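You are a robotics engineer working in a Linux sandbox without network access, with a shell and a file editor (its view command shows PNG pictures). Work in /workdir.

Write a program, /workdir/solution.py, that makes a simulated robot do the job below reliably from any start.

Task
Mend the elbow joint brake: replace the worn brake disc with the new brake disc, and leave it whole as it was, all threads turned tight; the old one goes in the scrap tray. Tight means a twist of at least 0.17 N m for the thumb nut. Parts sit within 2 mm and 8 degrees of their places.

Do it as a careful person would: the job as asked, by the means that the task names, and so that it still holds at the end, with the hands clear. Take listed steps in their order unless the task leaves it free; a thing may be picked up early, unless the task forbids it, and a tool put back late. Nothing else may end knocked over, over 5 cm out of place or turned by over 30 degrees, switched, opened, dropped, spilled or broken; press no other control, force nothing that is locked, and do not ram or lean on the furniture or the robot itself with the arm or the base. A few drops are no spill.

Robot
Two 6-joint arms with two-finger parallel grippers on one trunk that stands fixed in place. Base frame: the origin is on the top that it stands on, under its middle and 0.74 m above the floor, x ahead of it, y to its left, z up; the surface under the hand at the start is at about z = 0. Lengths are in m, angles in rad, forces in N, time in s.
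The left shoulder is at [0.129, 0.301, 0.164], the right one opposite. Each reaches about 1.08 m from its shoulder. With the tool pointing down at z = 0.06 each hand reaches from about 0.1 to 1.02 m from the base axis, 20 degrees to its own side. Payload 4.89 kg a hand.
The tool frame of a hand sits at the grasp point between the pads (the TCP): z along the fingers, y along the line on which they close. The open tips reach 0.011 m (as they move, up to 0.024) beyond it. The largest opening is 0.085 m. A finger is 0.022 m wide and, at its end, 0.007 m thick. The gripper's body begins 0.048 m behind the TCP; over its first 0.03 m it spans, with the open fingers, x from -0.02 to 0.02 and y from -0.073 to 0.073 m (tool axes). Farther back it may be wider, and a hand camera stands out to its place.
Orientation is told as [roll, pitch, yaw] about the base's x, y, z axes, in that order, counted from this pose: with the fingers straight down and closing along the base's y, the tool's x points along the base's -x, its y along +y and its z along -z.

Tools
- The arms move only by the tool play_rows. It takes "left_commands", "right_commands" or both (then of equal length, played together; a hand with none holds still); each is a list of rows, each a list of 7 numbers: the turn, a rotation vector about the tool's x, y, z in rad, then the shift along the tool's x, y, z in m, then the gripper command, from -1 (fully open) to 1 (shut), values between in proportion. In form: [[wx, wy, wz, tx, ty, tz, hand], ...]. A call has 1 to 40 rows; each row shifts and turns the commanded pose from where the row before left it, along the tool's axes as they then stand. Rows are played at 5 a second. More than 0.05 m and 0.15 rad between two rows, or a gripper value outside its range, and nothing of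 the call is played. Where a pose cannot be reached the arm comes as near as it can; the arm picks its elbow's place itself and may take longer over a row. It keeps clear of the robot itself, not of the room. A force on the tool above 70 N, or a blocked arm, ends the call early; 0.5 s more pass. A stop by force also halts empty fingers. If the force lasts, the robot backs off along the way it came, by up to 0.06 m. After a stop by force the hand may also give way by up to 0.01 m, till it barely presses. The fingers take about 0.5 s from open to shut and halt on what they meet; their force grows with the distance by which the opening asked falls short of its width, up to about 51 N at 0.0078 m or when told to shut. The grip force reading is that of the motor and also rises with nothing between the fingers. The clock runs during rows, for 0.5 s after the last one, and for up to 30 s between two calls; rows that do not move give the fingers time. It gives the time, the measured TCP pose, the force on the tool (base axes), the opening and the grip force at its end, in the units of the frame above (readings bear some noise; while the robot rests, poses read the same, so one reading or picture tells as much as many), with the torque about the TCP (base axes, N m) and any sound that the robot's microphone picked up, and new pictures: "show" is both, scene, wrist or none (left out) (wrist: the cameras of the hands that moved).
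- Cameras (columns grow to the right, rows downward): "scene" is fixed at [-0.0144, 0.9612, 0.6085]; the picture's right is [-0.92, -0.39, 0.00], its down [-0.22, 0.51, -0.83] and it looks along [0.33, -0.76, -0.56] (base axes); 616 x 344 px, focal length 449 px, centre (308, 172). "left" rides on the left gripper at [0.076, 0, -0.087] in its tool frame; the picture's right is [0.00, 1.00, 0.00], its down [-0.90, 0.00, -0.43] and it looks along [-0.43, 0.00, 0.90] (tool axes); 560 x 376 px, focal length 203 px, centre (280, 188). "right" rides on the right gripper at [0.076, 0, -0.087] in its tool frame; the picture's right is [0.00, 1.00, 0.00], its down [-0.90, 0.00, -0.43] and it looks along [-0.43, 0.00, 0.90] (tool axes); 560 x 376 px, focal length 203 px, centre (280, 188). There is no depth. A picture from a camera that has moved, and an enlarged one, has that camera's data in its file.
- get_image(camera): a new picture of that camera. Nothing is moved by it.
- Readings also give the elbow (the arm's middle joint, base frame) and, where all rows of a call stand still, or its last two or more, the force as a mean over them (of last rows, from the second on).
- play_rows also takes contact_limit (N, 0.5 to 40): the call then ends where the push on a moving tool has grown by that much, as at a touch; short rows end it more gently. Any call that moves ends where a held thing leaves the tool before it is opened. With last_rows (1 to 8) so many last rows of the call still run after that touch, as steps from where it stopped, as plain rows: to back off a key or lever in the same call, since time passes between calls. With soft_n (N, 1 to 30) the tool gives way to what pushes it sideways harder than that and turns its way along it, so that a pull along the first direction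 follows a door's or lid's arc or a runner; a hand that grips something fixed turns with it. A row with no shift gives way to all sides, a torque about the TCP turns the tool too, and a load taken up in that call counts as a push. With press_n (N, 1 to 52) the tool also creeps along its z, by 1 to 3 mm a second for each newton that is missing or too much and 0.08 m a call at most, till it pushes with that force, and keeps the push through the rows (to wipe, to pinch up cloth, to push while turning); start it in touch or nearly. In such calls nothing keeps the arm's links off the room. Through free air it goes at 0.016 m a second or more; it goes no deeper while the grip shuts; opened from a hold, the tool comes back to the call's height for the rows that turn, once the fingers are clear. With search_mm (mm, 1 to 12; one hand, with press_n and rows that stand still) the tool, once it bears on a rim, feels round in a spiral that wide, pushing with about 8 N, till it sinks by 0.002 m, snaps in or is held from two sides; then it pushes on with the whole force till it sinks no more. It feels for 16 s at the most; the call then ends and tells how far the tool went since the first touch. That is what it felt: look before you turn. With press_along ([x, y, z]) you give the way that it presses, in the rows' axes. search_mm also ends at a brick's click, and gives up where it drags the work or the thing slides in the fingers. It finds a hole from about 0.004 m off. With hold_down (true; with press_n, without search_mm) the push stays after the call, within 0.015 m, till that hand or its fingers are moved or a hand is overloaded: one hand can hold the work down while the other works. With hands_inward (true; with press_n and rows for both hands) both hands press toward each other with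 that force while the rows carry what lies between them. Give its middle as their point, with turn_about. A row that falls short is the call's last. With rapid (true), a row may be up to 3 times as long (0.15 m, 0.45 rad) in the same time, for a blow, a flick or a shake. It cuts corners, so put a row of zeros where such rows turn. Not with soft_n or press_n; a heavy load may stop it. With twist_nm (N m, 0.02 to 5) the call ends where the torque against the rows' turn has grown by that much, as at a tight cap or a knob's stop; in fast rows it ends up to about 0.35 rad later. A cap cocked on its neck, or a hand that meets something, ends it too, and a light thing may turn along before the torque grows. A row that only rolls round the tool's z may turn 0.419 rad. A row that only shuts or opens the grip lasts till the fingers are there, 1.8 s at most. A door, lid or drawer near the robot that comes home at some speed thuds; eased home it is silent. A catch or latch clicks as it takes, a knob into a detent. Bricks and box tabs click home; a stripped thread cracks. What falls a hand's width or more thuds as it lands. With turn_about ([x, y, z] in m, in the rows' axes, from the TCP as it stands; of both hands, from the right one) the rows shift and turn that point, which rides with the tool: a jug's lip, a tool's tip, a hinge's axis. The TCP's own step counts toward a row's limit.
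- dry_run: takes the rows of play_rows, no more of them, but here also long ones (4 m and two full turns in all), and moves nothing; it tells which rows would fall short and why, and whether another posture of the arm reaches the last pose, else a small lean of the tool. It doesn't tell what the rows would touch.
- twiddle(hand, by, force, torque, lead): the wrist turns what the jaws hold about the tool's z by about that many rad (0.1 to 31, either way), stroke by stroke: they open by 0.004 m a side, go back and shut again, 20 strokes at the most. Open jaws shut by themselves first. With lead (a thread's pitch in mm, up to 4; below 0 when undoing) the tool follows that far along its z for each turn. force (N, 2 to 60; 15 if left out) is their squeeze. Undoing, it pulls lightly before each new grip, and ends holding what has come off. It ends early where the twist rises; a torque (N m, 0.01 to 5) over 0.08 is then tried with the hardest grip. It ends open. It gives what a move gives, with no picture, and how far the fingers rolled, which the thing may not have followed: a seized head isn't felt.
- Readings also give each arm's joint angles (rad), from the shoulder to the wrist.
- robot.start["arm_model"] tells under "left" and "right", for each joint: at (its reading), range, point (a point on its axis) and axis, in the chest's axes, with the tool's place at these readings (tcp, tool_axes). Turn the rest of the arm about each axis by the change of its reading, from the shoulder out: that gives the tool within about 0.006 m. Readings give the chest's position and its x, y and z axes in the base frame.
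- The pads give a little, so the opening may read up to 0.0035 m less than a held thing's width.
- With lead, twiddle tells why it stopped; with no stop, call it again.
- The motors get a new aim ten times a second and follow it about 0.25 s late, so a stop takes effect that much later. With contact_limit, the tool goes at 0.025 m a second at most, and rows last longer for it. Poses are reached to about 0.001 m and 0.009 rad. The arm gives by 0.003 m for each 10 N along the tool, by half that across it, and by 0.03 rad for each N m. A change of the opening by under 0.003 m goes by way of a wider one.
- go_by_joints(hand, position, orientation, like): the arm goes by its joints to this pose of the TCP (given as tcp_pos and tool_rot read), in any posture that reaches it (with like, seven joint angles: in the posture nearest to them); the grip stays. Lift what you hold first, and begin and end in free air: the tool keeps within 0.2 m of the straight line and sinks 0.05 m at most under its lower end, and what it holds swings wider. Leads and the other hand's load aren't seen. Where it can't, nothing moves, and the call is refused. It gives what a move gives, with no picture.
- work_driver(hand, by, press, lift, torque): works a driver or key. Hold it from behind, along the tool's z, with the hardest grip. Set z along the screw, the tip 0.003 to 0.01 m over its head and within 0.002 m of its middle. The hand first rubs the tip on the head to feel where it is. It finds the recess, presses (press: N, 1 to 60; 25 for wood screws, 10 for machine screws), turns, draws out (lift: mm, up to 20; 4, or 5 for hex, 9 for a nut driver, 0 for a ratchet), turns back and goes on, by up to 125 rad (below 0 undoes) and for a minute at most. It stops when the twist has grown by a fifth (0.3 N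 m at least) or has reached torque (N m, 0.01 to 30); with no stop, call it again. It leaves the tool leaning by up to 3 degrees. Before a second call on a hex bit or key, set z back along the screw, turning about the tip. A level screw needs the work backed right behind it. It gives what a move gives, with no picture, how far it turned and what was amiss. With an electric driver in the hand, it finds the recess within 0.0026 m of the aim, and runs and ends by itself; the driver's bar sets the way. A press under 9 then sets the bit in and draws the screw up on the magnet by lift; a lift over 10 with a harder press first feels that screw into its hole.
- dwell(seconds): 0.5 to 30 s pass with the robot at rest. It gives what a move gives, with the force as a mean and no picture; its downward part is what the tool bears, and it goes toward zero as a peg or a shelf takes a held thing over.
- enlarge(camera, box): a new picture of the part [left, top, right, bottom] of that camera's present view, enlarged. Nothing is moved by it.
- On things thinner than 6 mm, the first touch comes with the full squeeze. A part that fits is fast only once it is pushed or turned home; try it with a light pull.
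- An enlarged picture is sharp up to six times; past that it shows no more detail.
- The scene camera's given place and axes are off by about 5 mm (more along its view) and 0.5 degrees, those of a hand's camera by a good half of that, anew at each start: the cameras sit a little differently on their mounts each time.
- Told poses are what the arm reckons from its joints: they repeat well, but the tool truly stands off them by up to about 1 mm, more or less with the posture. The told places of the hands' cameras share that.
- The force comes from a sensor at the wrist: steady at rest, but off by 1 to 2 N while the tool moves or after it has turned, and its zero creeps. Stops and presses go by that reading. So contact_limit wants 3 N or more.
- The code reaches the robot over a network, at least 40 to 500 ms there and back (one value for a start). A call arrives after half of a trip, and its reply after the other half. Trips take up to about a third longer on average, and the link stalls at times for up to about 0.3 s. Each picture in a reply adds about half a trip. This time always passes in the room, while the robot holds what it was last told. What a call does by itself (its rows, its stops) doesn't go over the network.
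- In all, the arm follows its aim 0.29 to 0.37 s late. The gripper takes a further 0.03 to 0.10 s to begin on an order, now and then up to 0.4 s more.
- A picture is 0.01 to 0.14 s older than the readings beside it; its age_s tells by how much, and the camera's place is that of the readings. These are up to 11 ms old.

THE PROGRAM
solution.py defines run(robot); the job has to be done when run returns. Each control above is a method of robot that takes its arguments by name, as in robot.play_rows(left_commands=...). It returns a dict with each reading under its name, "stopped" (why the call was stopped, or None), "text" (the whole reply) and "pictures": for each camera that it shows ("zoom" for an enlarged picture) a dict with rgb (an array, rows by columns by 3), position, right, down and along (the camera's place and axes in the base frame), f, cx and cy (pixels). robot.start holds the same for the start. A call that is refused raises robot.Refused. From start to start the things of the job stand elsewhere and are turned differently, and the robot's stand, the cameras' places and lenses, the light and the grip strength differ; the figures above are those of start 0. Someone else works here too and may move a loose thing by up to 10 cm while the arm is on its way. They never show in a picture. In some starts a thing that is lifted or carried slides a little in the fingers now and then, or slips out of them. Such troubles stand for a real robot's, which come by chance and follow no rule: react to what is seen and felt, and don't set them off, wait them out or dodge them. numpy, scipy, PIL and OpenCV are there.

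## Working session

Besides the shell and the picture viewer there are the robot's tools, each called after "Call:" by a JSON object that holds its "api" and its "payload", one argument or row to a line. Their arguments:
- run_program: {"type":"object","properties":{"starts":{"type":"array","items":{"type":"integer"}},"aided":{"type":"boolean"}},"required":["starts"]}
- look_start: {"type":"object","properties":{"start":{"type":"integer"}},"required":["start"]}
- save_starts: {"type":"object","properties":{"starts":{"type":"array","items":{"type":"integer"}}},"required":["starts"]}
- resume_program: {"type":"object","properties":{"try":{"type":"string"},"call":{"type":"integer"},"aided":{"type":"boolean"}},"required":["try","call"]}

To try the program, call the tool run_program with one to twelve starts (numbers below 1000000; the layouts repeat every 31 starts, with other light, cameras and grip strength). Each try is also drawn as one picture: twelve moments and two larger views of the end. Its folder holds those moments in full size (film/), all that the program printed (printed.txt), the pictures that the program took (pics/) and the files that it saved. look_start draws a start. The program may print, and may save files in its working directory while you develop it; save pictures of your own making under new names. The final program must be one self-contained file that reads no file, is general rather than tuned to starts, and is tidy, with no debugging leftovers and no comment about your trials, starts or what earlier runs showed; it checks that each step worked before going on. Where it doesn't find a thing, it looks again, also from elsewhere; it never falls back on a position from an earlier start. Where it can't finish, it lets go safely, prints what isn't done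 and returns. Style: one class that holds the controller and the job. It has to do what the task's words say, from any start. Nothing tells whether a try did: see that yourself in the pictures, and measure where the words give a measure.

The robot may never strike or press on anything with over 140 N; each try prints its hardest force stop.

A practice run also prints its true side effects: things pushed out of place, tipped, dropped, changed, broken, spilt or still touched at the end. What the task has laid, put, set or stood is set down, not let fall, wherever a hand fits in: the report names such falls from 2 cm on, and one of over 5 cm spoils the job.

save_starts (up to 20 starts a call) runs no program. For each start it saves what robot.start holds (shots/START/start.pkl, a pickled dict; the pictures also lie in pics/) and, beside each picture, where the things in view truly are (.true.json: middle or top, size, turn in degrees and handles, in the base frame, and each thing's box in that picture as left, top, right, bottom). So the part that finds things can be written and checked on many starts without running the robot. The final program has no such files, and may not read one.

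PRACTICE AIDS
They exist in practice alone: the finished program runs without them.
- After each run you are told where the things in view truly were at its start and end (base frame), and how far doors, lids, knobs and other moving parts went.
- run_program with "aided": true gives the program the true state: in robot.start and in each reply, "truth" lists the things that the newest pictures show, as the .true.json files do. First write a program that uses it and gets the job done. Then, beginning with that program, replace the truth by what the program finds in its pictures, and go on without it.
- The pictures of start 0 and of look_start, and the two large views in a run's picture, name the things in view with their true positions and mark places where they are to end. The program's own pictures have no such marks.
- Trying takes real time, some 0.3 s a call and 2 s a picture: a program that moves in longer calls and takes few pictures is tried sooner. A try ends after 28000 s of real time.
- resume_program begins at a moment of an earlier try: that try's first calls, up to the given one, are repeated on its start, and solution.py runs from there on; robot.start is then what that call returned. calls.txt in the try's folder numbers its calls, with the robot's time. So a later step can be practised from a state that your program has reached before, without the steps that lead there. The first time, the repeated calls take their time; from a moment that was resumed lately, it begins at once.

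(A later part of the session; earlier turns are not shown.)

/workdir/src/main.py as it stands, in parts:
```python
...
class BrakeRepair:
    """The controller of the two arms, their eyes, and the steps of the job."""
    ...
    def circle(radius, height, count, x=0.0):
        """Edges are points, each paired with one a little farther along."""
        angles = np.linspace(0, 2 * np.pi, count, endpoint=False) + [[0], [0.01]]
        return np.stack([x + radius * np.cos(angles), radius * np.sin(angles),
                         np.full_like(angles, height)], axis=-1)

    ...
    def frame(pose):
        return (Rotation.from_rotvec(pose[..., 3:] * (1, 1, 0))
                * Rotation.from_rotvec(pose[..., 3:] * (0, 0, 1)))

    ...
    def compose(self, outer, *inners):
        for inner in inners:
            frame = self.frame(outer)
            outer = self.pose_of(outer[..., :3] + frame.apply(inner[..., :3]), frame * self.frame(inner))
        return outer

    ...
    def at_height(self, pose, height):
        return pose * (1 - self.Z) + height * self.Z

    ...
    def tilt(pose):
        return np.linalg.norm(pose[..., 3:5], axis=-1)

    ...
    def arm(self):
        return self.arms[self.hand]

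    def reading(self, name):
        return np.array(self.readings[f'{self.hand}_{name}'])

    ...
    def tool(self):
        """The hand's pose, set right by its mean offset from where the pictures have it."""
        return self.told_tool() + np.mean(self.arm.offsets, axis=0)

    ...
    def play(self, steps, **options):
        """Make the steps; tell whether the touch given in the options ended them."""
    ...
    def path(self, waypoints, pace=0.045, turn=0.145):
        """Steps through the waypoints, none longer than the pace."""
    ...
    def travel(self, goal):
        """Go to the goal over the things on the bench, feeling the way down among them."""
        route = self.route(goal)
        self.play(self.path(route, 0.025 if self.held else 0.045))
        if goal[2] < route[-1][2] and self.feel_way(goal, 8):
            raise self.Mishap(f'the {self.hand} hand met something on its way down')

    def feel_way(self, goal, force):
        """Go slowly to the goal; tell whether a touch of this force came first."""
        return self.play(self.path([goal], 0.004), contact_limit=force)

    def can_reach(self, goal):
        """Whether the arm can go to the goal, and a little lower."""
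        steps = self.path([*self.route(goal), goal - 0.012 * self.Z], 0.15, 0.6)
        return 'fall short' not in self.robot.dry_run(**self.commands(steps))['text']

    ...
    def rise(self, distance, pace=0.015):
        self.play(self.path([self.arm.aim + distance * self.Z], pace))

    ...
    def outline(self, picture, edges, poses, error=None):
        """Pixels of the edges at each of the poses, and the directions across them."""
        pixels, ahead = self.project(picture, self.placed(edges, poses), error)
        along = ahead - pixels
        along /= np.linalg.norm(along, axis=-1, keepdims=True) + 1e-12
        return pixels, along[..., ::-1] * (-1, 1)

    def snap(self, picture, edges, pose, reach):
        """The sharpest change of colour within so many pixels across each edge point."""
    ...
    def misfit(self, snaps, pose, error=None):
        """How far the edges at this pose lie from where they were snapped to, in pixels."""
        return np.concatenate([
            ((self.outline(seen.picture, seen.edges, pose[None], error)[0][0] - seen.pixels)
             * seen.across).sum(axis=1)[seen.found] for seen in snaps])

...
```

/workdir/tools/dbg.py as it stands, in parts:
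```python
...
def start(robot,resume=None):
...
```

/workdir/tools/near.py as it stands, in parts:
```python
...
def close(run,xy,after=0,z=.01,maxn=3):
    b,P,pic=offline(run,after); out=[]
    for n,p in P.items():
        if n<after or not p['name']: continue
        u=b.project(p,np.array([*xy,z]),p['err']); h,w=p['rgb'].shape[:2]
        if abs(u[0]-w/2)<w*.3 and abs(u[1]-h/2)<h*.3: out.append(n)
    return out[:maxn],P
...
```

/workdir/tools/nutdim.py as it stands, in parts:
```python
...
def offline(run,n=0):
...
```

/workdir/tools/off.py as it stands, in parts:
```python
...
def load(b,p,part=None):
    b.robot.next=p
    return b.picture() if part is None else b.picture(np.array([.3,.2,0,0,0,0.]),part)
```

View /workdir/v/a.png

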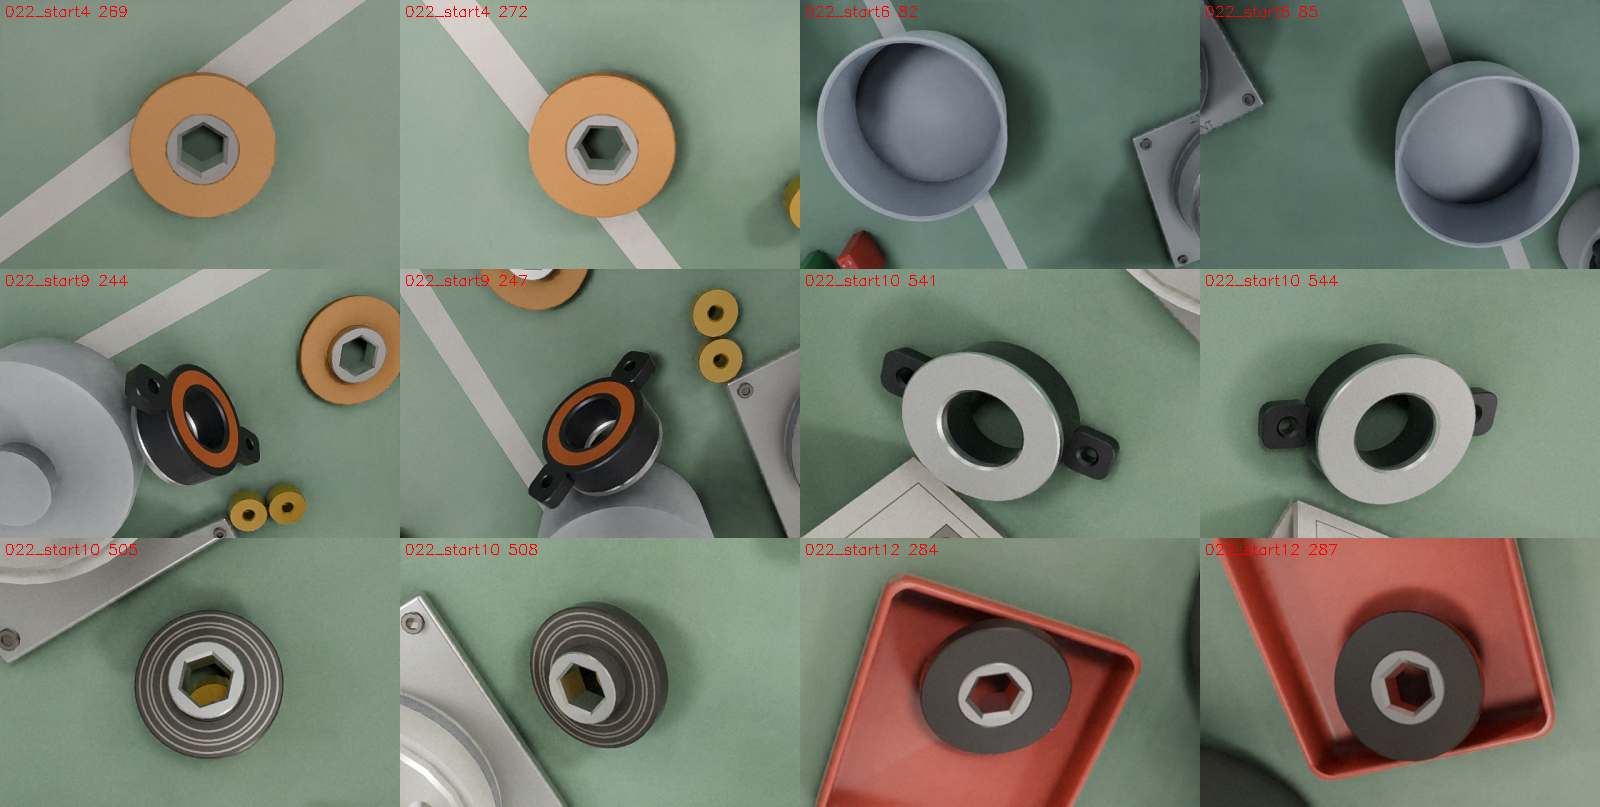

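```bash
cd /workdir && for s in 015_start0 015_start3 015_start5 021_start13 021_start5 022_start17 022_start5; do echo "== $s"; grep -B2 -A0 "^MISHAP.*slipped out" runs/$s/log.txt | cut -c1-260; grep "ANY" runs/$s/log.txt | cut -c1-200 | head -5; done
```

```text
== 015_start0
 312 t462.3 close_on/set_fingers n1  p=[354.2, 155.3, 27.5] r=[-0.005, 0.001, 0.78] F=[-0.5, 0.6, -0.8] T=[0.01, -0.06, 0.01] w=0.0576 g=50.6 
 313 t464.6 mount/travel n13  p=[337.0, 184.4, 160.1] r=[-0.002, 0.002, 0.976] F=[-0.6, 0.5, -0.2] T=[-0.08, -0.07, 0.0] w=0.0 g=37.5 ['stopped in row 9 (right hand): the held thing left the tool; the commanded pose is now the']
MISHAP call 313 the magnet slipped out of the fingers
== 015_start3
 223 t419.1 take/rise n5 {'contact_limit': 30} p=[322.4, 224.2, 110.0] r=[0.0, -0.003, 1.58] F=[-0.1, 0.1, -4.2] T=[-0.01, -0.02, 0.0] w=0.0577 g=40.3 
 225 t423.5 set_down/travel n12  p=[282.3, 365.1, 47.6] r=[-0.003, 0.003, 0.796] F=[3.5, -1.7, -0.7] T=[0.29, 0.44, -0.02] w=0.0 g=33.3 ['heard: thud', 'stopped in row 12 (right hand): the held thing left the tool; the commanded pose is now th']
MISHAP call 225 the magnet slipped out of the fingers
== 015_start5
 214 t332.0 take/rise n5 {'contact_limit': 30} p=[273.2, 138.5, 144.9] r=[0.003, -0.004, -2.405] F=[-0.6, 0.0, -0.6] T=[0.02, -0.09, 0.0] w=0.0227 g=50.8 
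 216 t334.1 set_down/travel n21  p=[292.8, 114.6, 160.4] r=[0.007, -0.004, -3.061] F=[0.0, 0.2, -0.2] T=[-0.02, -0.01, 0.01] w=0.0 g=41.0 ['stopped in row 8 (right hand): the held thing left the tool; the commanded pose is now the']
MISHAP call 216 the second thumb nut slipped out of the fingers
== 021_start13
 167 t310 r remove/lift n4 conta=30 p=322.9,189.1,133.7 r=-0.002,-0.001,-2.428 F=0,-0,-0 Tz=0.0 w=22.7
 169 t314 r set_down/travel n16  p=380.2,110.8,133.7 r=0.000,-0.002,1.709 F=-0,1,-1 Tz=-0.04 w=0.0 heard: thud stopped in row 16 the held thing left the tool
MISHAP call 169 the second thumb nut slipped out of the fingers
--
 414 t805 l scrap/lift n14 conta=30 p=323.0,225.1,138.0 r=0.002,0.004,-1.569 F=0,0,-1 Tz=-0.04 w=28.0
 416 t808 l set_down/travel n17  p=378.6,433.5,138.5 r=-0.004,-0.004,0.065 F=-2,4,7 Tz=-0.12 w=0.0 heard: thud stopped in row 14 the held thing left the tool
MISHAP call 416 the worn disc slipped out of the fingers
   ANY 182 second thumb nut from [543.0, 233.0, -4.0] mid [548.4, 233.2, 2.5] tilt 88 share 0.22 6.5s TRUE [0.374, 0.12, 0.012] y30.0 t90 [-0.005, 0.028]
   ANY 191 second thumb nut from [543.0, 217.0, -4.0] mid [537.5, 213.1, 11.1] tilt 83 share 0.22 7.1s TRUE [0.374, 0.12, 0.012] y30.0 t90 [-0.005, 0.028]
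   ANY 200 second thumb nut from [543.0, 249.0, -1.0] mid [539.1, 244.4, 9.7] tilt 86 share 0.25 7.2s TRUE [0.374, 0.12, 0.012] y30.0 t90 [-0.005, 0.028]
   ANY 224 second thumb nut from [543.0, 219.0, -4.0] mid [538.6, 217.5, 11.8] tilt 102 share 0.25 7.7s TRUE [0.374, 0.12, 0.012] y30.0 t90 [-0.005, 0.028]
   ANY 233 second thumb nut from [561.0, 473.0, 17.0] mid [564.5, 467.5, 17.4] tilt 71 share 0.39 7.5s TRUE [0.374, 0.12, 0.012] y30.0 t90 [-0.005, 0.028]
== 021_start5
 31 t45 r close_on/set_fingers n1  p=273.4,175.7,130.7 r=0.001,0.002,1.049 F=-3,2,0 Tz=0.0 w=35.3
 32 t48 r remove/lift n16 conta=30 p=273.8,175.2,168.5 r=0.001,0.002,1.049 F=-0,1,-0 Tz=-0.01 w=0.0 heard: pop stopped in row 12 the held thing left the tool
MISHAP call 32 the cover slipped out of the fingers
   ANY 45 cover from [271.0, 178.0, 29.0] mid [274.2, 175.1, 82.8] tilt 0 share 0.74 3.7s TRUE [0.274, 0.175, 0.083] y-86.0 t0 [0.044, 0.122]
   ANY 54 cover from [273.0, 142.0, 2.0] mid [273.6, 138.0, 36.4] tilt 92 share 0.19 3.5s TRUE [0.274, 0.175, 0.083] y-86.0 t0 [0.044, 0.122]
   ANY 63 cover from [245.0, 152.0, 17.0] mid [246.0, 151.8, 37.9] tilt 97 share 0.34 3.6s TRUE [0.274, 0.175, 0.083] y-86.0 t0 [0.044, 0.122]
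   ANY 87 cover from [261.0, 202.0, 26.0] mid [250.9, 184.4, 66.3] tilt 89 share 0.36 3.7s TRUE [0.274, 0.175, 0.083] y-86.0 t0 [0.044, 0.122]
   ANY 96 cover from [295.0, 146.0, -4.0] mid [302.3, 159.7, 32.4] tilt 100 share 0.27 4.7s TRUE [0.274, 0.175, 0.083] y-86.0 t0 [0.044, 0.122]
== 022_start17
   INHAND new disc was [0.39, 0.0, -34.21] [0.0, 0.0, 89.2] seen [1.18, -0.05, -35.01] [-0.0, -1.0, 89.4]
 455 t719 r lift/lift n4 conta=30 p=234.3,380.3,46.3 r=-0.000,0.002,-1.485 F=-0,-0,-1 Tz=-0.01 w=0.0
MISHAP call 455 the new disc slipped out of the fingers
--
 610 t973 r lift/lift n4 conta=30 p=133.8,9.2,38.6 r=-0.003,0.001,-1.245 F=-0,-0,-4 Tz=-0.02 w=57.7
 611 t975 r put_on/travel n24  p=143.0,31.8,131.6 r=-0.009,0.001,-1.014 F=-0,-0,1 Tz=-0.01 w=0.0 stopped in row 8 the held thing left the tool
MISHAP call 611 the magnet slipped out of the fingers
--
 671 t1061 r lift/lift n4 conta=30 p=273.7,154.5,38.5 r=0.000,0.000,0.955 F=0,-0,-2 Tz=-0.01 w=22.9
 672 t1063 r put_on/travel n25  p=273.9,168.5,131.7 r=-0.004,-0.001,1.218 F=1,1,0 Tz=0.0 w=0.0 stopped in row 8 the held thing left the tool
MISHAP call 672 the first thumb nut slipped out of the fingers
   ANY 257 worn disc from [287.0, 519.0, 11.0] mid [289.0, 519.9, 18.8] tilt 25 share 0.46 2.7s TRUE [0.289, 0.52, 0.019] y33.0 t25 [-0.005, 0.043]
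   ANY 317 worn disc from [290.0, 521.0, -1.0] mid [289.1, 520.0, 18.6] tilt 26 share 0.48 2.5s TRUE [0.289, 0.52, 0.019] y33.0 t25 [-0.005, 0.043]
   ANY 440 new disc from [234.0, 381.0, -1.0] mid [235.1, 380.5, 7.4] tilt 2 share 0.60 2.4s TRUE [0.235, 0.38, 0.008] y-176.0 t0 [0.0, 0.016]
   ANY 474 new disc from [234.0, 380.0, -1.0] mid [234.9, 380.3, 6.9] tilt 2 share 0.59 2.8s TRUE [0.235, 0.38, 0.008] y-177.0 t0 [0.0, 0.016]
   ANY 539 magnet from [274.0, 276.0, 57.0] mid [272.8, 275.4, 71.0] tilt 1 share 0.56 2.6s TRUE [0.273, 0.275, 0.07] y-90.0 t0 [0.058, 0.082]
== 022_start5
 304 t458 r lift/lift n4 conta=30 p=105.9,144.0,45.3 r=-0.003,0.003,0.784 F=0,0,-1 Tz=-0.02 w=28.0
 305 t461 r put_on/travel n12  p=204.1,168.3,137.9 r=-0.006,0.005,0.939 F=0,0,-1 Tz=-0.01 w=0.0 heard: thud stopped in row 11 the held thing left the tool
MISHAP call 305 the new disc slipped out of the fingers
   ANY 205 magnet from [381.0, 104.0, -1.0] mid [381.3, 104.3, 11.8] tilt 2 share 0.94 2.4s TRUE [0.38, 0.104, 0.012] y-127.0 t0 [0.0, 0.024]
   ANY 289 new disc from [108.0, 146.0, -1.0] mid [106.5, 145.0, 8.2] tilt 1 share 0.73 2.4s TRUE [0.106, 0.145, 0.008] y75.0 t0 [0.0, 0.016]
   ANY 324 new disc from [150.0, 151.0, -1.0] mid [150.7, 150.5, 7.9] tilt 1 share 0.68 2.7s TRUE [0.15, 0.151, 0.008] y73.0 t0 [0.0, 0.016]
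   ANY 361 new disc from [191.0, 163.0, 2.0] mid [190.0, 161.7, 11.8] tilt 8 share 0.71 2.2s TRUE [0.189, 0.162, 0.013] y76.0 t10 [-0.001, 0.026]
```

```bash
cd /workdir && python - <<'E'
import pickle,numpy as np
np.set_printoptions(suppress=True,precision=3,linewidth=200)
s=pickle.load(open('shots/0/start.pkl','rb'))
for h in('right','left'):
    m=s['arm_model'][h]
    for k,v in m.items(): print(h,k,np.array(v).round(3).tolist())
E
ls runs/021_start1/film | head -20; ls runs/021_start1; cat tools/mont.py
```

```text
right at [0.738, 0.168, 0.0, 1.524, 1.691, 1.57, 0.738]
right range [[-2.967, 2.967], [-1.658, 1.955], [0.0, 0.0], [0.035, 2.862], [-1.152, 4.765], [-2.967, 2.967], [-3.054, 3.054]]
right point [[0.06, -0.42, 0.0], [-0.033, -0.318, 0.0], [-0.033, -0.318, 0.0], [0.108, -0.367, 0.419], [0.396, -0.105, 0.372], [0.31, -0.011, 0.372], [0.384, 0.056, 0.272]]
right axis [[0.0, 0.0, 1.0], [-0.672, 0.74, 0.0], [0.0, 0.0, 0.0], [-0.672, 0.74, 0.0], [0.672, -0.74, 0.0], [-0.74, -0.672, 0.0], [-0.0, 0.0, -1.0]]
00_0s.png
01_42s.png
02_64s.png
03_115s.png
04_162s.png
05_234s.png
06_295s.png
07_411s.png
08_571s.png
09_744s.png
10_836s.png
11_943s.png
calls.txt
film
film.png
fit_0020_calibrate.jpg
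fit_0023_calibrate.jpg
fit_0026_calibrate.jpg
fit_0042_calibrate.jpg
fit_0045_calibrate.jpg
fit_0048_calibrate.jpg
fit_0051_calibrate.jpg
fit_0054_calibrate.jpg
fit_0057_calibrate.jpg
fit_0191_find_standing.jpg
fit_0210_find_standing.jpg
fit_0211_find_standing.jpg
fit_0212_find_standing.jpg
fit_0216_find_standing.jpg
fit_0219_inspect.jpg
fit_0223_find_standing.jpg
fit_0227_inspect.jpg
fit_0233_see_in_hand.jpg
fit_0236_see_in_hand.jpg
fit_0243_inspect.jpg
fit_0247_find_standing.jpg
fit_0251_inspect.jpg
fit_0256_see_in_hand.jpg
fit_0259_see_in_hand.jpg
fit_0265_inspect.jpg
fit_0269_find_standing.jpg
fit_0270_find_standing.jpg
fit_0274_inspect.jpg
fit_0279_see_in_hand.jpg
fit_0282_see_in_hand.jpg
fit_0341_inspect.jpg
fit_0345_find_standing.jpg
fit_0349_inspect.jpg
fit_0353_see_in_hand.jpg
fit_0356_see_in_hand.jpg
fit_0369_find_standing.jpg
fit_0373_inspect.jpg
fit_0377_see_in_hand.jpg
fit_0380_see_in_hand.jpg
fit_0440_inspect.jpg
fit_0444_find_standing.jpg
fit_0448_inspect.jpg
fit_0452_see_in_hand.jpg
fit_0455_see_in_hand.jpg
fit_0461_inspect.jpg
log.txt
pics
pics.pkl
printed.txt
solution.py
states.pkl
import sys
from PIL import Image, ImageDraw
def mont(files,out,cols=2,scale=1.0):
    ims=[Image.open(f).convert('RGB') for f in files]
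    ims=[i.resize((int(i.width*scale),int(i.height*scale)),Image.LANCZOS) for i in ims]
    w=max(i.width for i in ims);h=max(i.height for i in ims)
    rows=(len(ims)+cols-1)//cols
    M=Image.new('RGB',(w*cols,h*rows))
    for k,i in enumerate(ims):
        d=ImageDraw.Draw(i); d.text((2,2),'/'.join(files[k].split('/')[-3::2]),fill=(255,0,0))
        M.paste(i,((k%cols)*w,(k//cols)*h))
    M.save(out)
if __name__=='__main__':
    mont(sys.argv[4:],sys.argv[1],int(sys.argv[2]),float(sys.argv[3]))Traceback (most recent call last):
  File "<stdin>", line 6, in <module>
numpy._core._exceptions._UFuncOutputCastingError: Cannot cast ufunc 'multiply' output from dtype('float64') to dtype('bool') with casting rule 'same_kind'
```

View /workdir/start0/pics/000_scene.png

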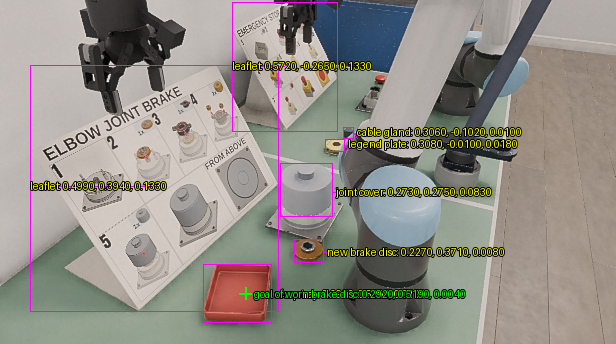

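```bash
cd /workdir && cp src/main.py src/main_v2.py && cat > tools/e3.py <<'E'


def run(robot):
    b=BrakeRepair(robot); b.hand='right'; b.arm.opening=.046
    def probe(pose,zmin,tag):
        top=b.at_height(pose,.11)
        if not b.can_reach(top): print(tag,'unreachable'); return
        b.travel(b.at_height(pose,.15)); b.play(b.path([b.at_height(pose,.075)],.01),contact_limit=5)
        hit=b.feel_way(b.at_height(pose,zmin),4)
        t=b.tool(); F=b.reading('force'); T=b.reading('torque')
        print(tag,'hit' if hit else 'free','z=%.1f'%(t[2]*1000),'w=%.1f'%(b.reading('grip_width')*1000),'F',F.round(1).tolist(),'T',T.round(2).tolist(),'q',b.reading('joint angles').round(2).tolist())
        b.rise(.01); F0=b.reading('force'); T0=b.reading('torque'); dF=F-F0; dT=T-T0
        if dF[2]>1.5: print('    contact at dx,dy =',np.round([-dT[1]/dF[2]*1000,dT[0]/dF[2]*1000]).tolist(),'dF',dF.round(1).tolist())
        b.rise(.1)
    P=np.array([.17,.09,0,0,0,0])
    for w in(0.0,.022,.038,.06,.078,.085):
        b.arm.opening=w; probe(P+1.57*b.YAW,0.0,f'upright w={w}')
    b.arm.opening=.046
    for lean in(1.0,1.2,1.35,1.5):
        probe(b.compose(P,lean*b.LEAN_Y),max(.005,.062-.242*np.cos(lean)),f'lean {lean}')
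    for lean in(-.5,-.7,-.85,-1.0,-1.2):
        probe(b.compose(P+3.0*b.YAW,lean*b.LEAN_Y),0.005,f'lean {lean}')
    for w in(.046,.078):
      b.arm.opening=w
      for lean in(.4,.7,1.0):
        probe(b.compose(P+1.57*b.YAW,lean*b.LEAN_X),0.005,f'leanx {lean} w={w}')
E
cat src/main.py tools/e3.py > solution.py
```

```text
(no output)
```

Call:
{"api": "run_program", "payload": {
  "starts": [0],
  "aided": true
}}

```text
start 0: the program ran to its end; ended at 262 s after 126 calls; force stops 0; side effects: none; picture: runs/023_start0/film.png
truly, at the start (base frame, m): new brake disc middle [0.227, 0.371, 0.008], turned 138.0 degrees; joint cover middle [0.273, 0.275, 0.083], turned -90.0 degrees; scrap top [0.292, 0.519, 0.004], turned -69.0 degrees; leaflet middle [0.499, 0.394, 0.133], turned -97.0 degrees; legend plate middle [0.308, -0.01, 0.018], turned -90.0 degrees; red contact block middle [0.213, -0.02, 0.022], turned -90.0 degrees; cable gland middle [0.306, -0.102, 0.01], turned -75.0 degrees; green contact block middle [0.213, -0.065, 0.022], turned -90.0 degrees; red contact block middle [0.213, -0.11, 0.022], turned -90.0 degrees; scrap tray middle [0.292, 0.519, 0.011], turned -69.0 degrees; leaflet middle [0.572, -0.265, 0.133], turned -90.0 degrees
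truly, at the end (base frame, m): new brake disc middle [0.227, 0.371, 0.008], turned 138.0 degrees; joint cover middle [0.273, 0.275, 0.083], turned -90.0 degrees; scrap top [0.292, 0.519, 0.004], turned -69.0 degrees; red contact block middle [0.213, -0.02, 0.022], turned -90.0 degrees; legend plate middle [0.308, -0.01, 0.018], turned -90.0 degrees; cable gland middle [0.306, -0.102, 0.01], turned -75.0 degrees; leaflet middle [0.499, 0.394, 0.133], turned -97.0 degrees; scrap tray middle [0.292, 0.519, 0.011], turned -69.0 degrees
0.02] q [1.1, 0.36, 0.0, 2.08, 2.44, 1.57, -0.47]
upright w=0.06 hit z=18.7 w=60.0 F [0.3, 0.3, 1.0] T [-0.01, -0.01, -0.01] q [1.1, 0.36, 0.0, 2.08, 2.45, 1.57, -0.47]
upright w=0.078 hit z=13.4 w=78.0 F [0.3, -0.4, 0.4] T [0.05, 0.03, -0.02] q [1.1, 0.38, 0.0, 2.08, 2.45, 1.57, -0.48]
upright w=0.085 hit z=10.7 w=84.8 F [0.2, -0.4, 0.8] T [0.04, -0.01, 0.0] q [1.1, 0.38, 0.0, 2.08, 2.46, 1.57, -0.47]
lean 1.0 hit z=20.8 w=46.0 F [-0.3, 0.0, 1.4] T [-0.04, -0.05, 0.01] q [0.79, 0.62, 0.0, 1.76, 1.55, 0.93, 0.5]
    contact at dx,dy = [38.0, -25.0] dF [0.1, 0.0, 1.6]
lean 1.2 hit z=18.6 w=46.0 F [0.2, 0.4, 0.9] T [-0.02, -0.08, 0.05] q [0.77, 0.72, 0.0, 1.68, 1.33, 0.87, 0.34]
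    contact at dx,dy = [133.0, -6.0] dF [-0.2, 0.0, 1.8]
lean 1.35 hit z=33.0 w=46.0 F [0.0, -0.4, 0.7] T [0.03, -0.07, -0.06] q [0.76, 0.78, 0.0, 1.6, 1.11, 0.84, 0.21]
    contact at dx,dy = [100.0, 6.0] dF [0.7, 0.1, 1.6]
lean 1.5 hit z=47.4 w=46.0 F [0.7, -0.9, -0.4] T [0.03, 0.08, -0.12] q [0.75, 0.86, 0.0, 1.51, 0.88, 0.83, 0.06]
lean -0.5 hit z=23.6 w=46.0 F [0.7, -0.4, 0.7] T [0.06, 0.07, -0.01] q [0.89, 0.4, 0.0, 2.0, 2.13, 1.14, -2.17]
lean -0.7 hit z=23.4 w=46.0 F [0.3, 0.6, 1.1] T [-0.07, -0.03, 0.03] q [0.83, 0.46, 0.0, 1.96, 1.98, 1.01, -2.3]
lean -0.85 hit z=22.5 w=46.0 F [0.3, 0.4, 0.3] T [-0.05, 0.03, 0.04] q [0.79, 0.51, 0.0, 1.92, 1.84, 0.92, -2.41]
lean -1.0 hit z=27.7 w=46.0 F [-0.2, 0.5, 0.3] T [-0.05, -0.05, 0.04] q [0.76, 0.56, 0.0, 1.86, 1.66, 0.85, -2.54]
lean -1.2 hit z=52.3 w=46.0 F [0.2, 0.1, 0.4] T [-0.02, -0.02, 0.01] q [0.73, 0.62, 0.0, 1.77, 1.36, 0.78, -2.74]
leanx 0.4 w=0.046 hit z=30.6 w=46.0 F [0.2, 0.9, 1.9] T [-0.09, -0.08, 0.06] q [0.94, 0.39, 0.0, 1.98, 2.12, 1.25, -0.67]
    contact at dx,dy = [64.0, -73.0] dF [-0.1, 1.4, 2.2]
leanx 0.7 w=0.046 hit z=34.4 w=46.0 F [-0.6, 0.1, 2.1] T [0.02, -0.04, -0.02] q [0.86, 0.47, 0.0, 1.88, 1.84, 1.06, -0.85]
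    contact at dx,dy = [40.0, 20.0] dF [-0.8, -0.2, 2.5]
leanx 1.0 w=0.046 hit z=37.3 w=46.0 F [-0.8, -0.1, -0.1] T [0.01, -0.05, -0.04] q [0.79, 0.59, 0.0, 1.76, 1.53, 0.92, -1.06]
leanx 0.4 w=0.078 hit z=29.6 w=78.0 F [-0.3, 0.3, 0.7] T [-0.03, -0.06, -0.01] q [0.94, 0.39, 0.0, 1.98, 2.12, 1.25, -0.67]
leanx 0.7 w=0.078 hit z=38.8 w=78.0 F [0.6, -1.0, 0.4] T [0.09, 0.07, -0.11] q [0.86, 0.46, 0.0, 1.88, 1.84, 1.06, -0.85]
leanx 1.0 w=0.078 hit z=46.3 w=78.0 F [-0.7, -0.2, 1.3] T [0.0, 0.03, -0.02] q [0.79, 0.57, 0.0, 1.75, 1.5, 0.93, -1.06]
    contact at dx,dy = [-11.0, 0.0] dF [-0.3, -0.2, 1.8]
```

```bash
cd /workdir && head -5 runs/023_start0/printed.txt | cut -c1-100; python tools/mont.py v/a.png 4 0.65 runs/023_start0/film/*.png
```

```text
upright w=0.0 hit z=23.5 w=0.0 F [-0.5, -0.2, 1.0] T [0.02, -0.07, 0.0] q [1.1, 0.36, 0.0, 2.07, 2.4
upright w=0.022 hit z=23.6 w=22.1 F [0.2, 0.5, 0.2] T [-0.08, 0.07, 0.0] q [1.1, 0.35, 0.0, 2.07, 2.
upright w=0.038 hit z=22.3 w=37.9 F [0.9, 0.7, 1.6] T [-0.05, 0.1, -0.02] q [1.1, 0.36, 0.0, 2.08, 2
upright w=0.06 hit z=18.7 w=60.0 F [0.3, 0.3, 1.0] T [-0.01, -0.01, -0.01] q [1.1, 0.36, 0.0, 2.08, 
upright w=0.078 hit z=13.4 w=78.0 F [0.3, -0.4, 0.4] T [0.05, 0.03, -0.02] q [1.1, 0.38, 0.0, 2.08, 
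```

View /workdir/v/a.png

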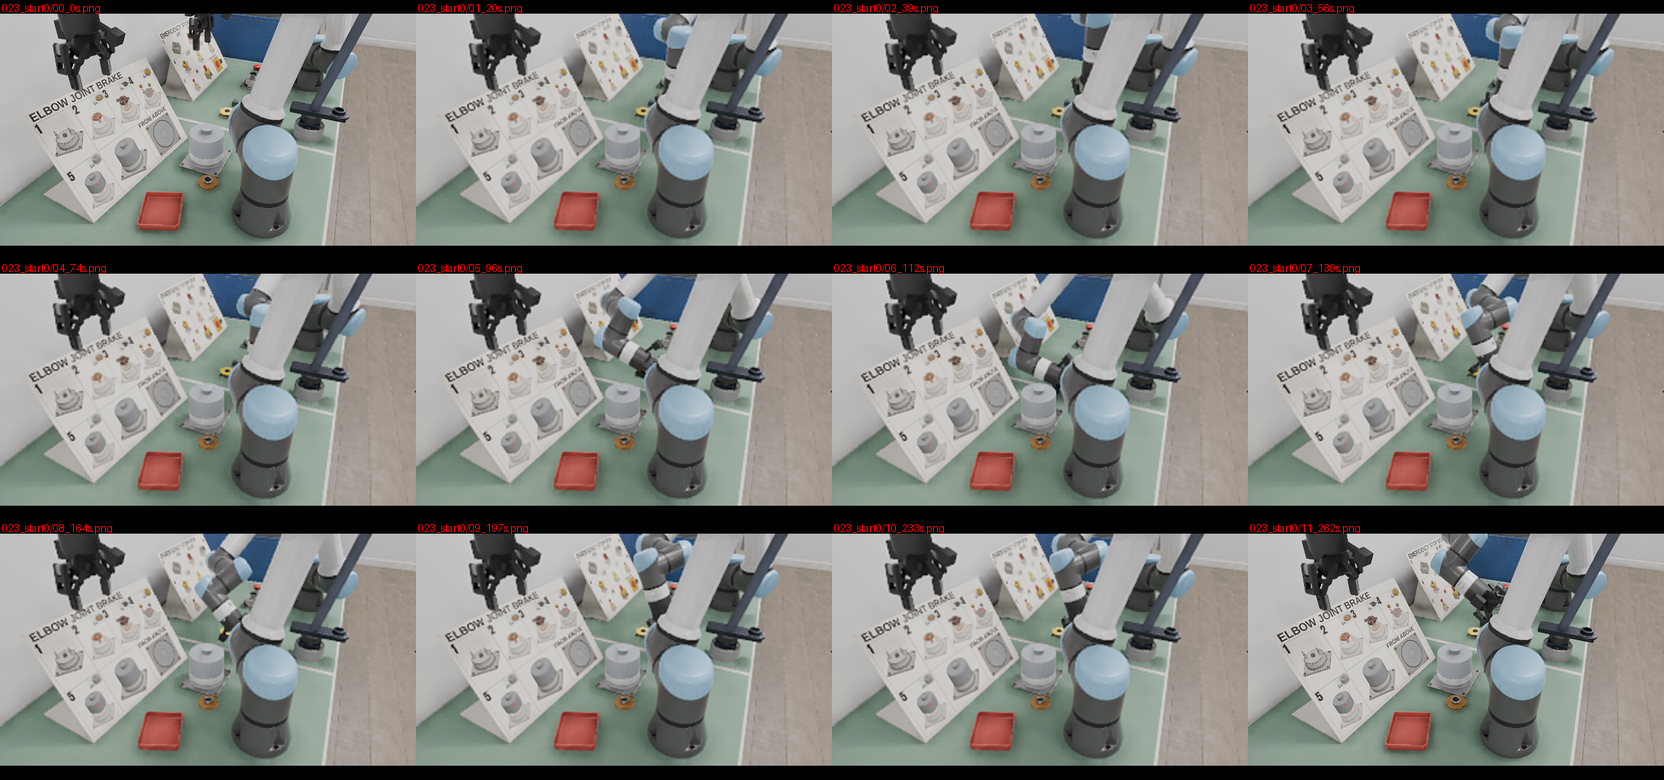

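```bash
cd /workdir && python - <<'E'
import sys; sys.path[:0]=['tools','.']
from nutdim import *
b,P,pic=offline('021_start1',0)
print([(n,p['name']) for n,p in P.items()][:30])
ns=[n for n,p in P.items() if p['name']=='shaft']+[n for n,p in P.items() if p['name']=='brake'][:3]
ims=[P[n]['rgb'] for n in ns]; print([i.shape for i in ims])
ims=[cv2.resize(i,(700,470),interpolation=cv2.INTER_AREA) for i in ims]
cv2.imwrite('v/a.png',np.vstack([np.hstack(ims[:2]),np.hstack(ims[2:4])])[...,::-1])
E
```

```text
[(5, None), (8, None), (11, None), (14, None), (17, None), (20, 'cover'), (23, 'cover'), (26, 'cover'), (42, 'brake'), (45, 'brake'), (48, 'brake'), (51, 'brake'), (54, 'brake'), (57, 'brake'), (190, None), (191, 'scrap tray'), (209, None), (210, 'worn disc'), (211, 'worn disc'), (212, 'worn disc'), (215, None), (216, 'scrap tray'), (219, 'shaft'), (222, None), (223, 'new disc'), (227, 'new disc'), (233, 'new disc'), (236, 'new disc'), (243, 'new disc'), (246, None)]
[(376, 560, 3), (376, 560, 3), (376, 560, 3), (376, 560, 3)]
```

View /workdir/v/a.png

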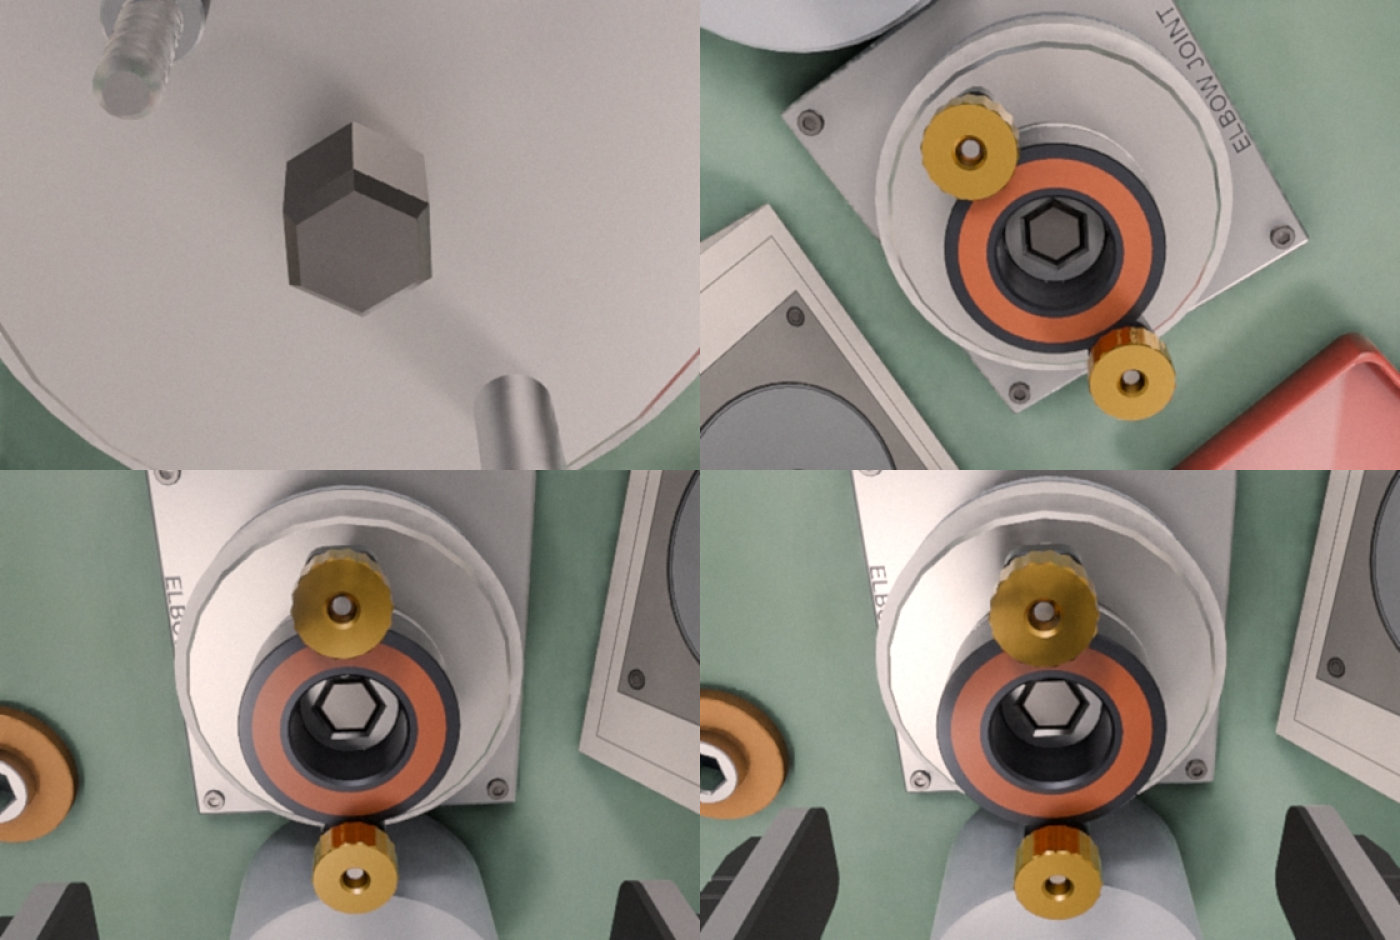

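```bash
cd /workdir && cat > tools/cases.py <<'E'
# collect groups of close-ups taken by find_lying, with the truth
import sys,glob; sys.path[:0]=['tools','.']
import pickle,numpy as np,cv2
out=[]
for run in sorted(sum([glob.glob('runs/'+g) for g in sys.argv[1:]],[])):
    P=pickle.load(open(run+'/pics.pkl','rb')); groups=[]
    for p in P:
        if p['who']=='find_lying' and p['name']:
            if groups and np.allclose(groups[-1][-1]['pose'],p['pose']) and p['n']-groups[-1][-1]['n']<6: groups[-1].append(p)
            else: groups.append([p])
    seen=[]
    for g in groups:
        name=g[0]['name']; key={'cover':'cover','magnet':'magnet','worn disc':'worn','new disc':'new brake'}.get(name,'nut')
        T=[t for p in g for t in p['truth'] or [] if key in t['name'] and 'centre' in t]
        if not T: continue
        t=min(T,key=lambda t:np.hypot(*(np.array(t['centre'][:2])-g[0]['pose'][:2])))
        d=np.hypot(*(np.array(t['centre'][:2])-g[0]['pose'][:2]))
        if d>(.06 if key=='cover' else .035) or any(np.linalg.norm(np.subtract(t['centre'],s))<.003 for s in seen): continue
        seen.append(t['centre'])
        out.append(dict(run=run.split('/')[1],n=g[0]['n'],name=name,centre=t['centre'],tilt=t.get('tilt'),yaw=t.get('yaw'),place=g[0]['pose'],pics=[{k:v for k,v in p.items() if k!='truth'} for p in g]))
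        print(len(out)-1,out[-1]['run'],g[0]['n'],len(g),name,t['centre'],t.get('tilt'),t.get('yaw'),'d=%.0f'%(d*1000))
pickle.dump(out,open('v/cases.pkl','wb'))
E
cp src/main.py solution.py; cat tools/dbg.py >> solution.py; python tools/cases.py '021_*' '022_*'
```

```text
0 021_start13 269 3 second thumb nut [0.374, 0.12, 0.012] 90 30.0 d=0
1 021_start13 371 3 second thumb nut [0.483, 0.285, 0.008] 0 4.0 d=2
2 021_start13 431 3 worn disc [0.376, 0.358, 0.008] 0 -28.0 d=1
3 021_start5 45 3 cover [0.274, 0.175, 0.083] 0 -86.0 d=34
4 022_start10 189 3 second thumb nut [0.323, 0.261, 0.096] 0 77.0 d=1
5 022_start10 505 3 worn disc [0.318, 0.333, 0.021] 29 -99.0 d=5
6 022_start11 192 3 second thumb nut [0.439, 0.098, 0.012] 90 -132.0 d=2
7 022_start11 248 3 magnet [0.216, 0.235, 0.012] 0 -100.0 d=1
8 022_start12 55 3 cover [0.163, 0.205, 0.039] 0 -80.0 d=4
9 022_start12 167 3 first thumb nut [0.315, -0.024, 0.008] 180 8.0 d=1
10 022_start12 284 3 worn disc [0.215, 0.399, 0.015] 165 -159.0 d=3
11 022_start12 472 3 new disc [0.325, 0.225, 0.067] 16 30.0 d=0
12 022_start15 119 3 cover [0.026, 0.219, 0.053] 90 -89.0 d=7
13 022_start15 336 3 worn disc [0.324, 0.226, 0.067] 17 -89.0 d=2
14 022_start15 483 3 new disc [0.231, 0.051, 0.008] 0 167.0 d=1
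15 022_start15 543 3 magnet [0.422, 0.105, 0.012] 0 -92.0 d=0
16 022_start17 257 3 worn disc [0.289, 0.52, 0.019] 25 33.0 d=5
17 022_start17 440 3 new disc [0.235, 0.38, 0.008] 0 -176.0 d=1
18 022_start17 539 3 magnet [0.273, 0.275, 0.07] 0 -90.0 d=0
19 022_start17 595 3 magnet [0.135, 0.009, 0.012] 0 109.0 d=0
20 022_start17 630 3 magnet [0.132, 0.007, 0.012] 0 110.0 d=1
21 022_start17 691 3 first thumb nut [0.295, 0.143, 0.008] 180 170.0 d=1
22 022_start2 228 3 first thumb nut [0.273, 0.311, 0.09] 0 -90.0 d=14
23 022_start4 269 3 new disc [0.234, 0.05, 0.008] 180 -38.0 d=1
24 022_start5 205 3 magnet [0.38, 0.104, 0.012] 0 -127.0 d=1
25 022_start5 289 3 new disc [0.106, 0.145, 0.008] 0 75.0 d=2
26 022_start5 324 3 new disc [0.15, 0.151, 0.008] 0 73.0 d=1
27 022_start5 361 3 new disc [0.189, 0.162, 0.013] 10 76.0 d=1
28 022_start6 79 3 cover [0.131, 0.085, 0.039] 180 -41.0 d=50
29 022_start7 54 3 cover [0.123, 0.21, 0.039] 180 -52.0 d=5
30 022_start9 54 3 cover [0.273, 0.275, 0.084] 0 -87.0 d=4
31 022_start9 244 3 magnet [0.199, 0.139, 0.031] 64 -68.0 d=5
```

```bash
cd /workdir && cat > tools/dims.py <<'E'
import sys; sys.path[:0]=['tools','.']
from nutdim import *
def distance(solids,points):
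    gaps=[]
    for norm,shift,inner,outer,bottom,top in solids:
        radius=np.linalg.norm(abs(points[...,:2])-(shift,0),norm,axis=-1)
        gaps.append(np.maximum(np.maximum(inner-radius,radius-outer),np.maximum(bottom-points[...,2],points[...,2]-top)))
    return np.min(gaps,axis=0)
def visible(b,pic,solids,edges,pose,R):
    eye=b.frame(pose).inv().apply(pic['position']-pose[:3]); rays=eye-edges[0]; rays*=R/np.linalg.norm(rays,axis=1,keepdims=True)
    return distance(solids,edges[0]+np.linspace(.04,2,60)[:,None,None]*rays).min(axis=0)>-.0004
def refine(b,pics,pose,solids,dims,R,out,flat=False):
    dims=np.array(dims); N=96
    rims=lambda d:np.hstack([b.circle(r,h,N) for r,h in d])
    for it in range(7):
        masks=[visible(b,p,solids,rims(dims),pose,R) for p in pics]
        sn=[b.snap(p,rims(dims)[:,m],pose,(9,7,5,4,3,3,3)[it]) for p,m in zip(pics,masks)]
        w=np.array((1,1,0,0,0,0) if flat else (1,1,1,10,10,0))
        def res(x):
            Rr=rims(dims+x[6:].reshape(-1,2)*(it>1))
            for s,m in zip(sn,masks): s.edges=Rr[:,m]
            return np.r_[b.misfit(sn,pose+x[:6]*w),x*300]
        x=least_squares(res,np.zeros(6+dims.size),loss='cauchy',f_scale=1,x_scale=.001).x
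        dims=dims+x[6:].reshape(-1,2)*(it>1); pose=pose+x[:6]*w
    print('pose',np.round(pose[:3]*1000,1),np.degrees(b.tilt(pose)).round(1))
    for k in range(len(dims)): print('  ',np.round(dims[k]*1000,2),[(round(float(s.close[(np.where(m)[0]//N)==k].mean()),2),int(((np.where(m)[0]//N)==k).sum())) for s,m in zip(sn,masks) if ((np.where(m)[0]//N)==k).any()])
    for p,m in zip(pics[:2],masks):
        im=cv2.resize(p['rgb'],None,fx=1.4,fy=1.4)
        for u in b.outline(p,rims(dims)[:,m],pose[None])[0][0]: cv2.circle(im,tuple(int(x) for x in np.round(((u+.5)*1.4-.5)*16)),14,(255,0,255),-1,cv2.LINE_AA,4)
        out.append(im)
if __name__=='__main__':
    out=[]; I=np.inf
    b,P,pic=offline('022_start4',269); flip=np.pi*b.LEAN_X
    disc=((2,0,.009,.0279,0,.0072),(2,0,.009,.0138,0,.016))
    refine(b,[pic(n) for n in(269,272,275)],np.array([.234,.05,.016,0,0,0])+flip,disc,[(.0279,0),(.0279,.0072),(.0138,0)],.028,out,True)
    b,P,pic=offline('022_start7',54)
    cover=((2,0,.0495,.0515,0,.0596),(2,0,0,.0514,.057,.0596),(2,0,0,.018,.0596,.0766))
    refine(b,[pic(n) for n in(54,57,60)],np.array([.123,.21,.0775,0,0,0])+flip,cover,[(.0525,0),(.0495,0),(.0514,.0596),(.0494,.057)],.0525,out,True)
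    b,P,pic=offline('022_start10',541)
    mag=((2,0,.015,.029,0,.0238),(I,.037,0,.009,.016,.0232))
    refine(b,[pic(n) for n in(541,544,547)],np.array([.466,.225,.024,0,0,0])+flip,mag[:1],[(.029,0),(.015,0),(.029,.0238),(.015,.0238)],.047,out,True)
    cv2.imwrite('v/a.png',np.vstack([np.hstack(out[k:k+2]) for k in(0,2,4)])[...,::-1])
E
python tools/dims.py
```

```text
Traceback (most recent call last):
  File "/workdir/tools/dims.py", line 35, in <module>
    refine(b,[pic(n) for n in(269,272,275)],np.array([.234,.05,.016,0,0,0])+flip,disc,[(.0279,0),(.0279,.0072),(.0138,0)],.028,out,True)
              ~~~^^^
  File "/workdir/tools/nutdim.py", line 15, in pic
    return b.picture(None,b.cover)
           ~~~~~~~~~^^^^^^^^^^^^^^
  File "/workdir/solution.py", line 392, in picture
    self.arm.offsets.append(self.tool_in(picture) - self.told_tool())
                            ~~~~~~~~~~~~^^^^^^^^^
  File "/workdir/solution.py", line 255, in tool_in
    tool = self.told_tool()
  File "/workdir/solution.py", line 250, in told_tool
    return self.pose_of(self.reading('tcp_pos'),
                        ~~~~~~~~~~~~^^^^^^^^^^^
  File "/workdir/solution.py", line 247, in reading
    return np.array(self.readings[f'{self.hand}_{name}'])
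                    ^^^^^^^^^^^^^
AttributeError: 'BrakeRepair' object has no attribute 'readings'. Did you mean: 'reading'?
```

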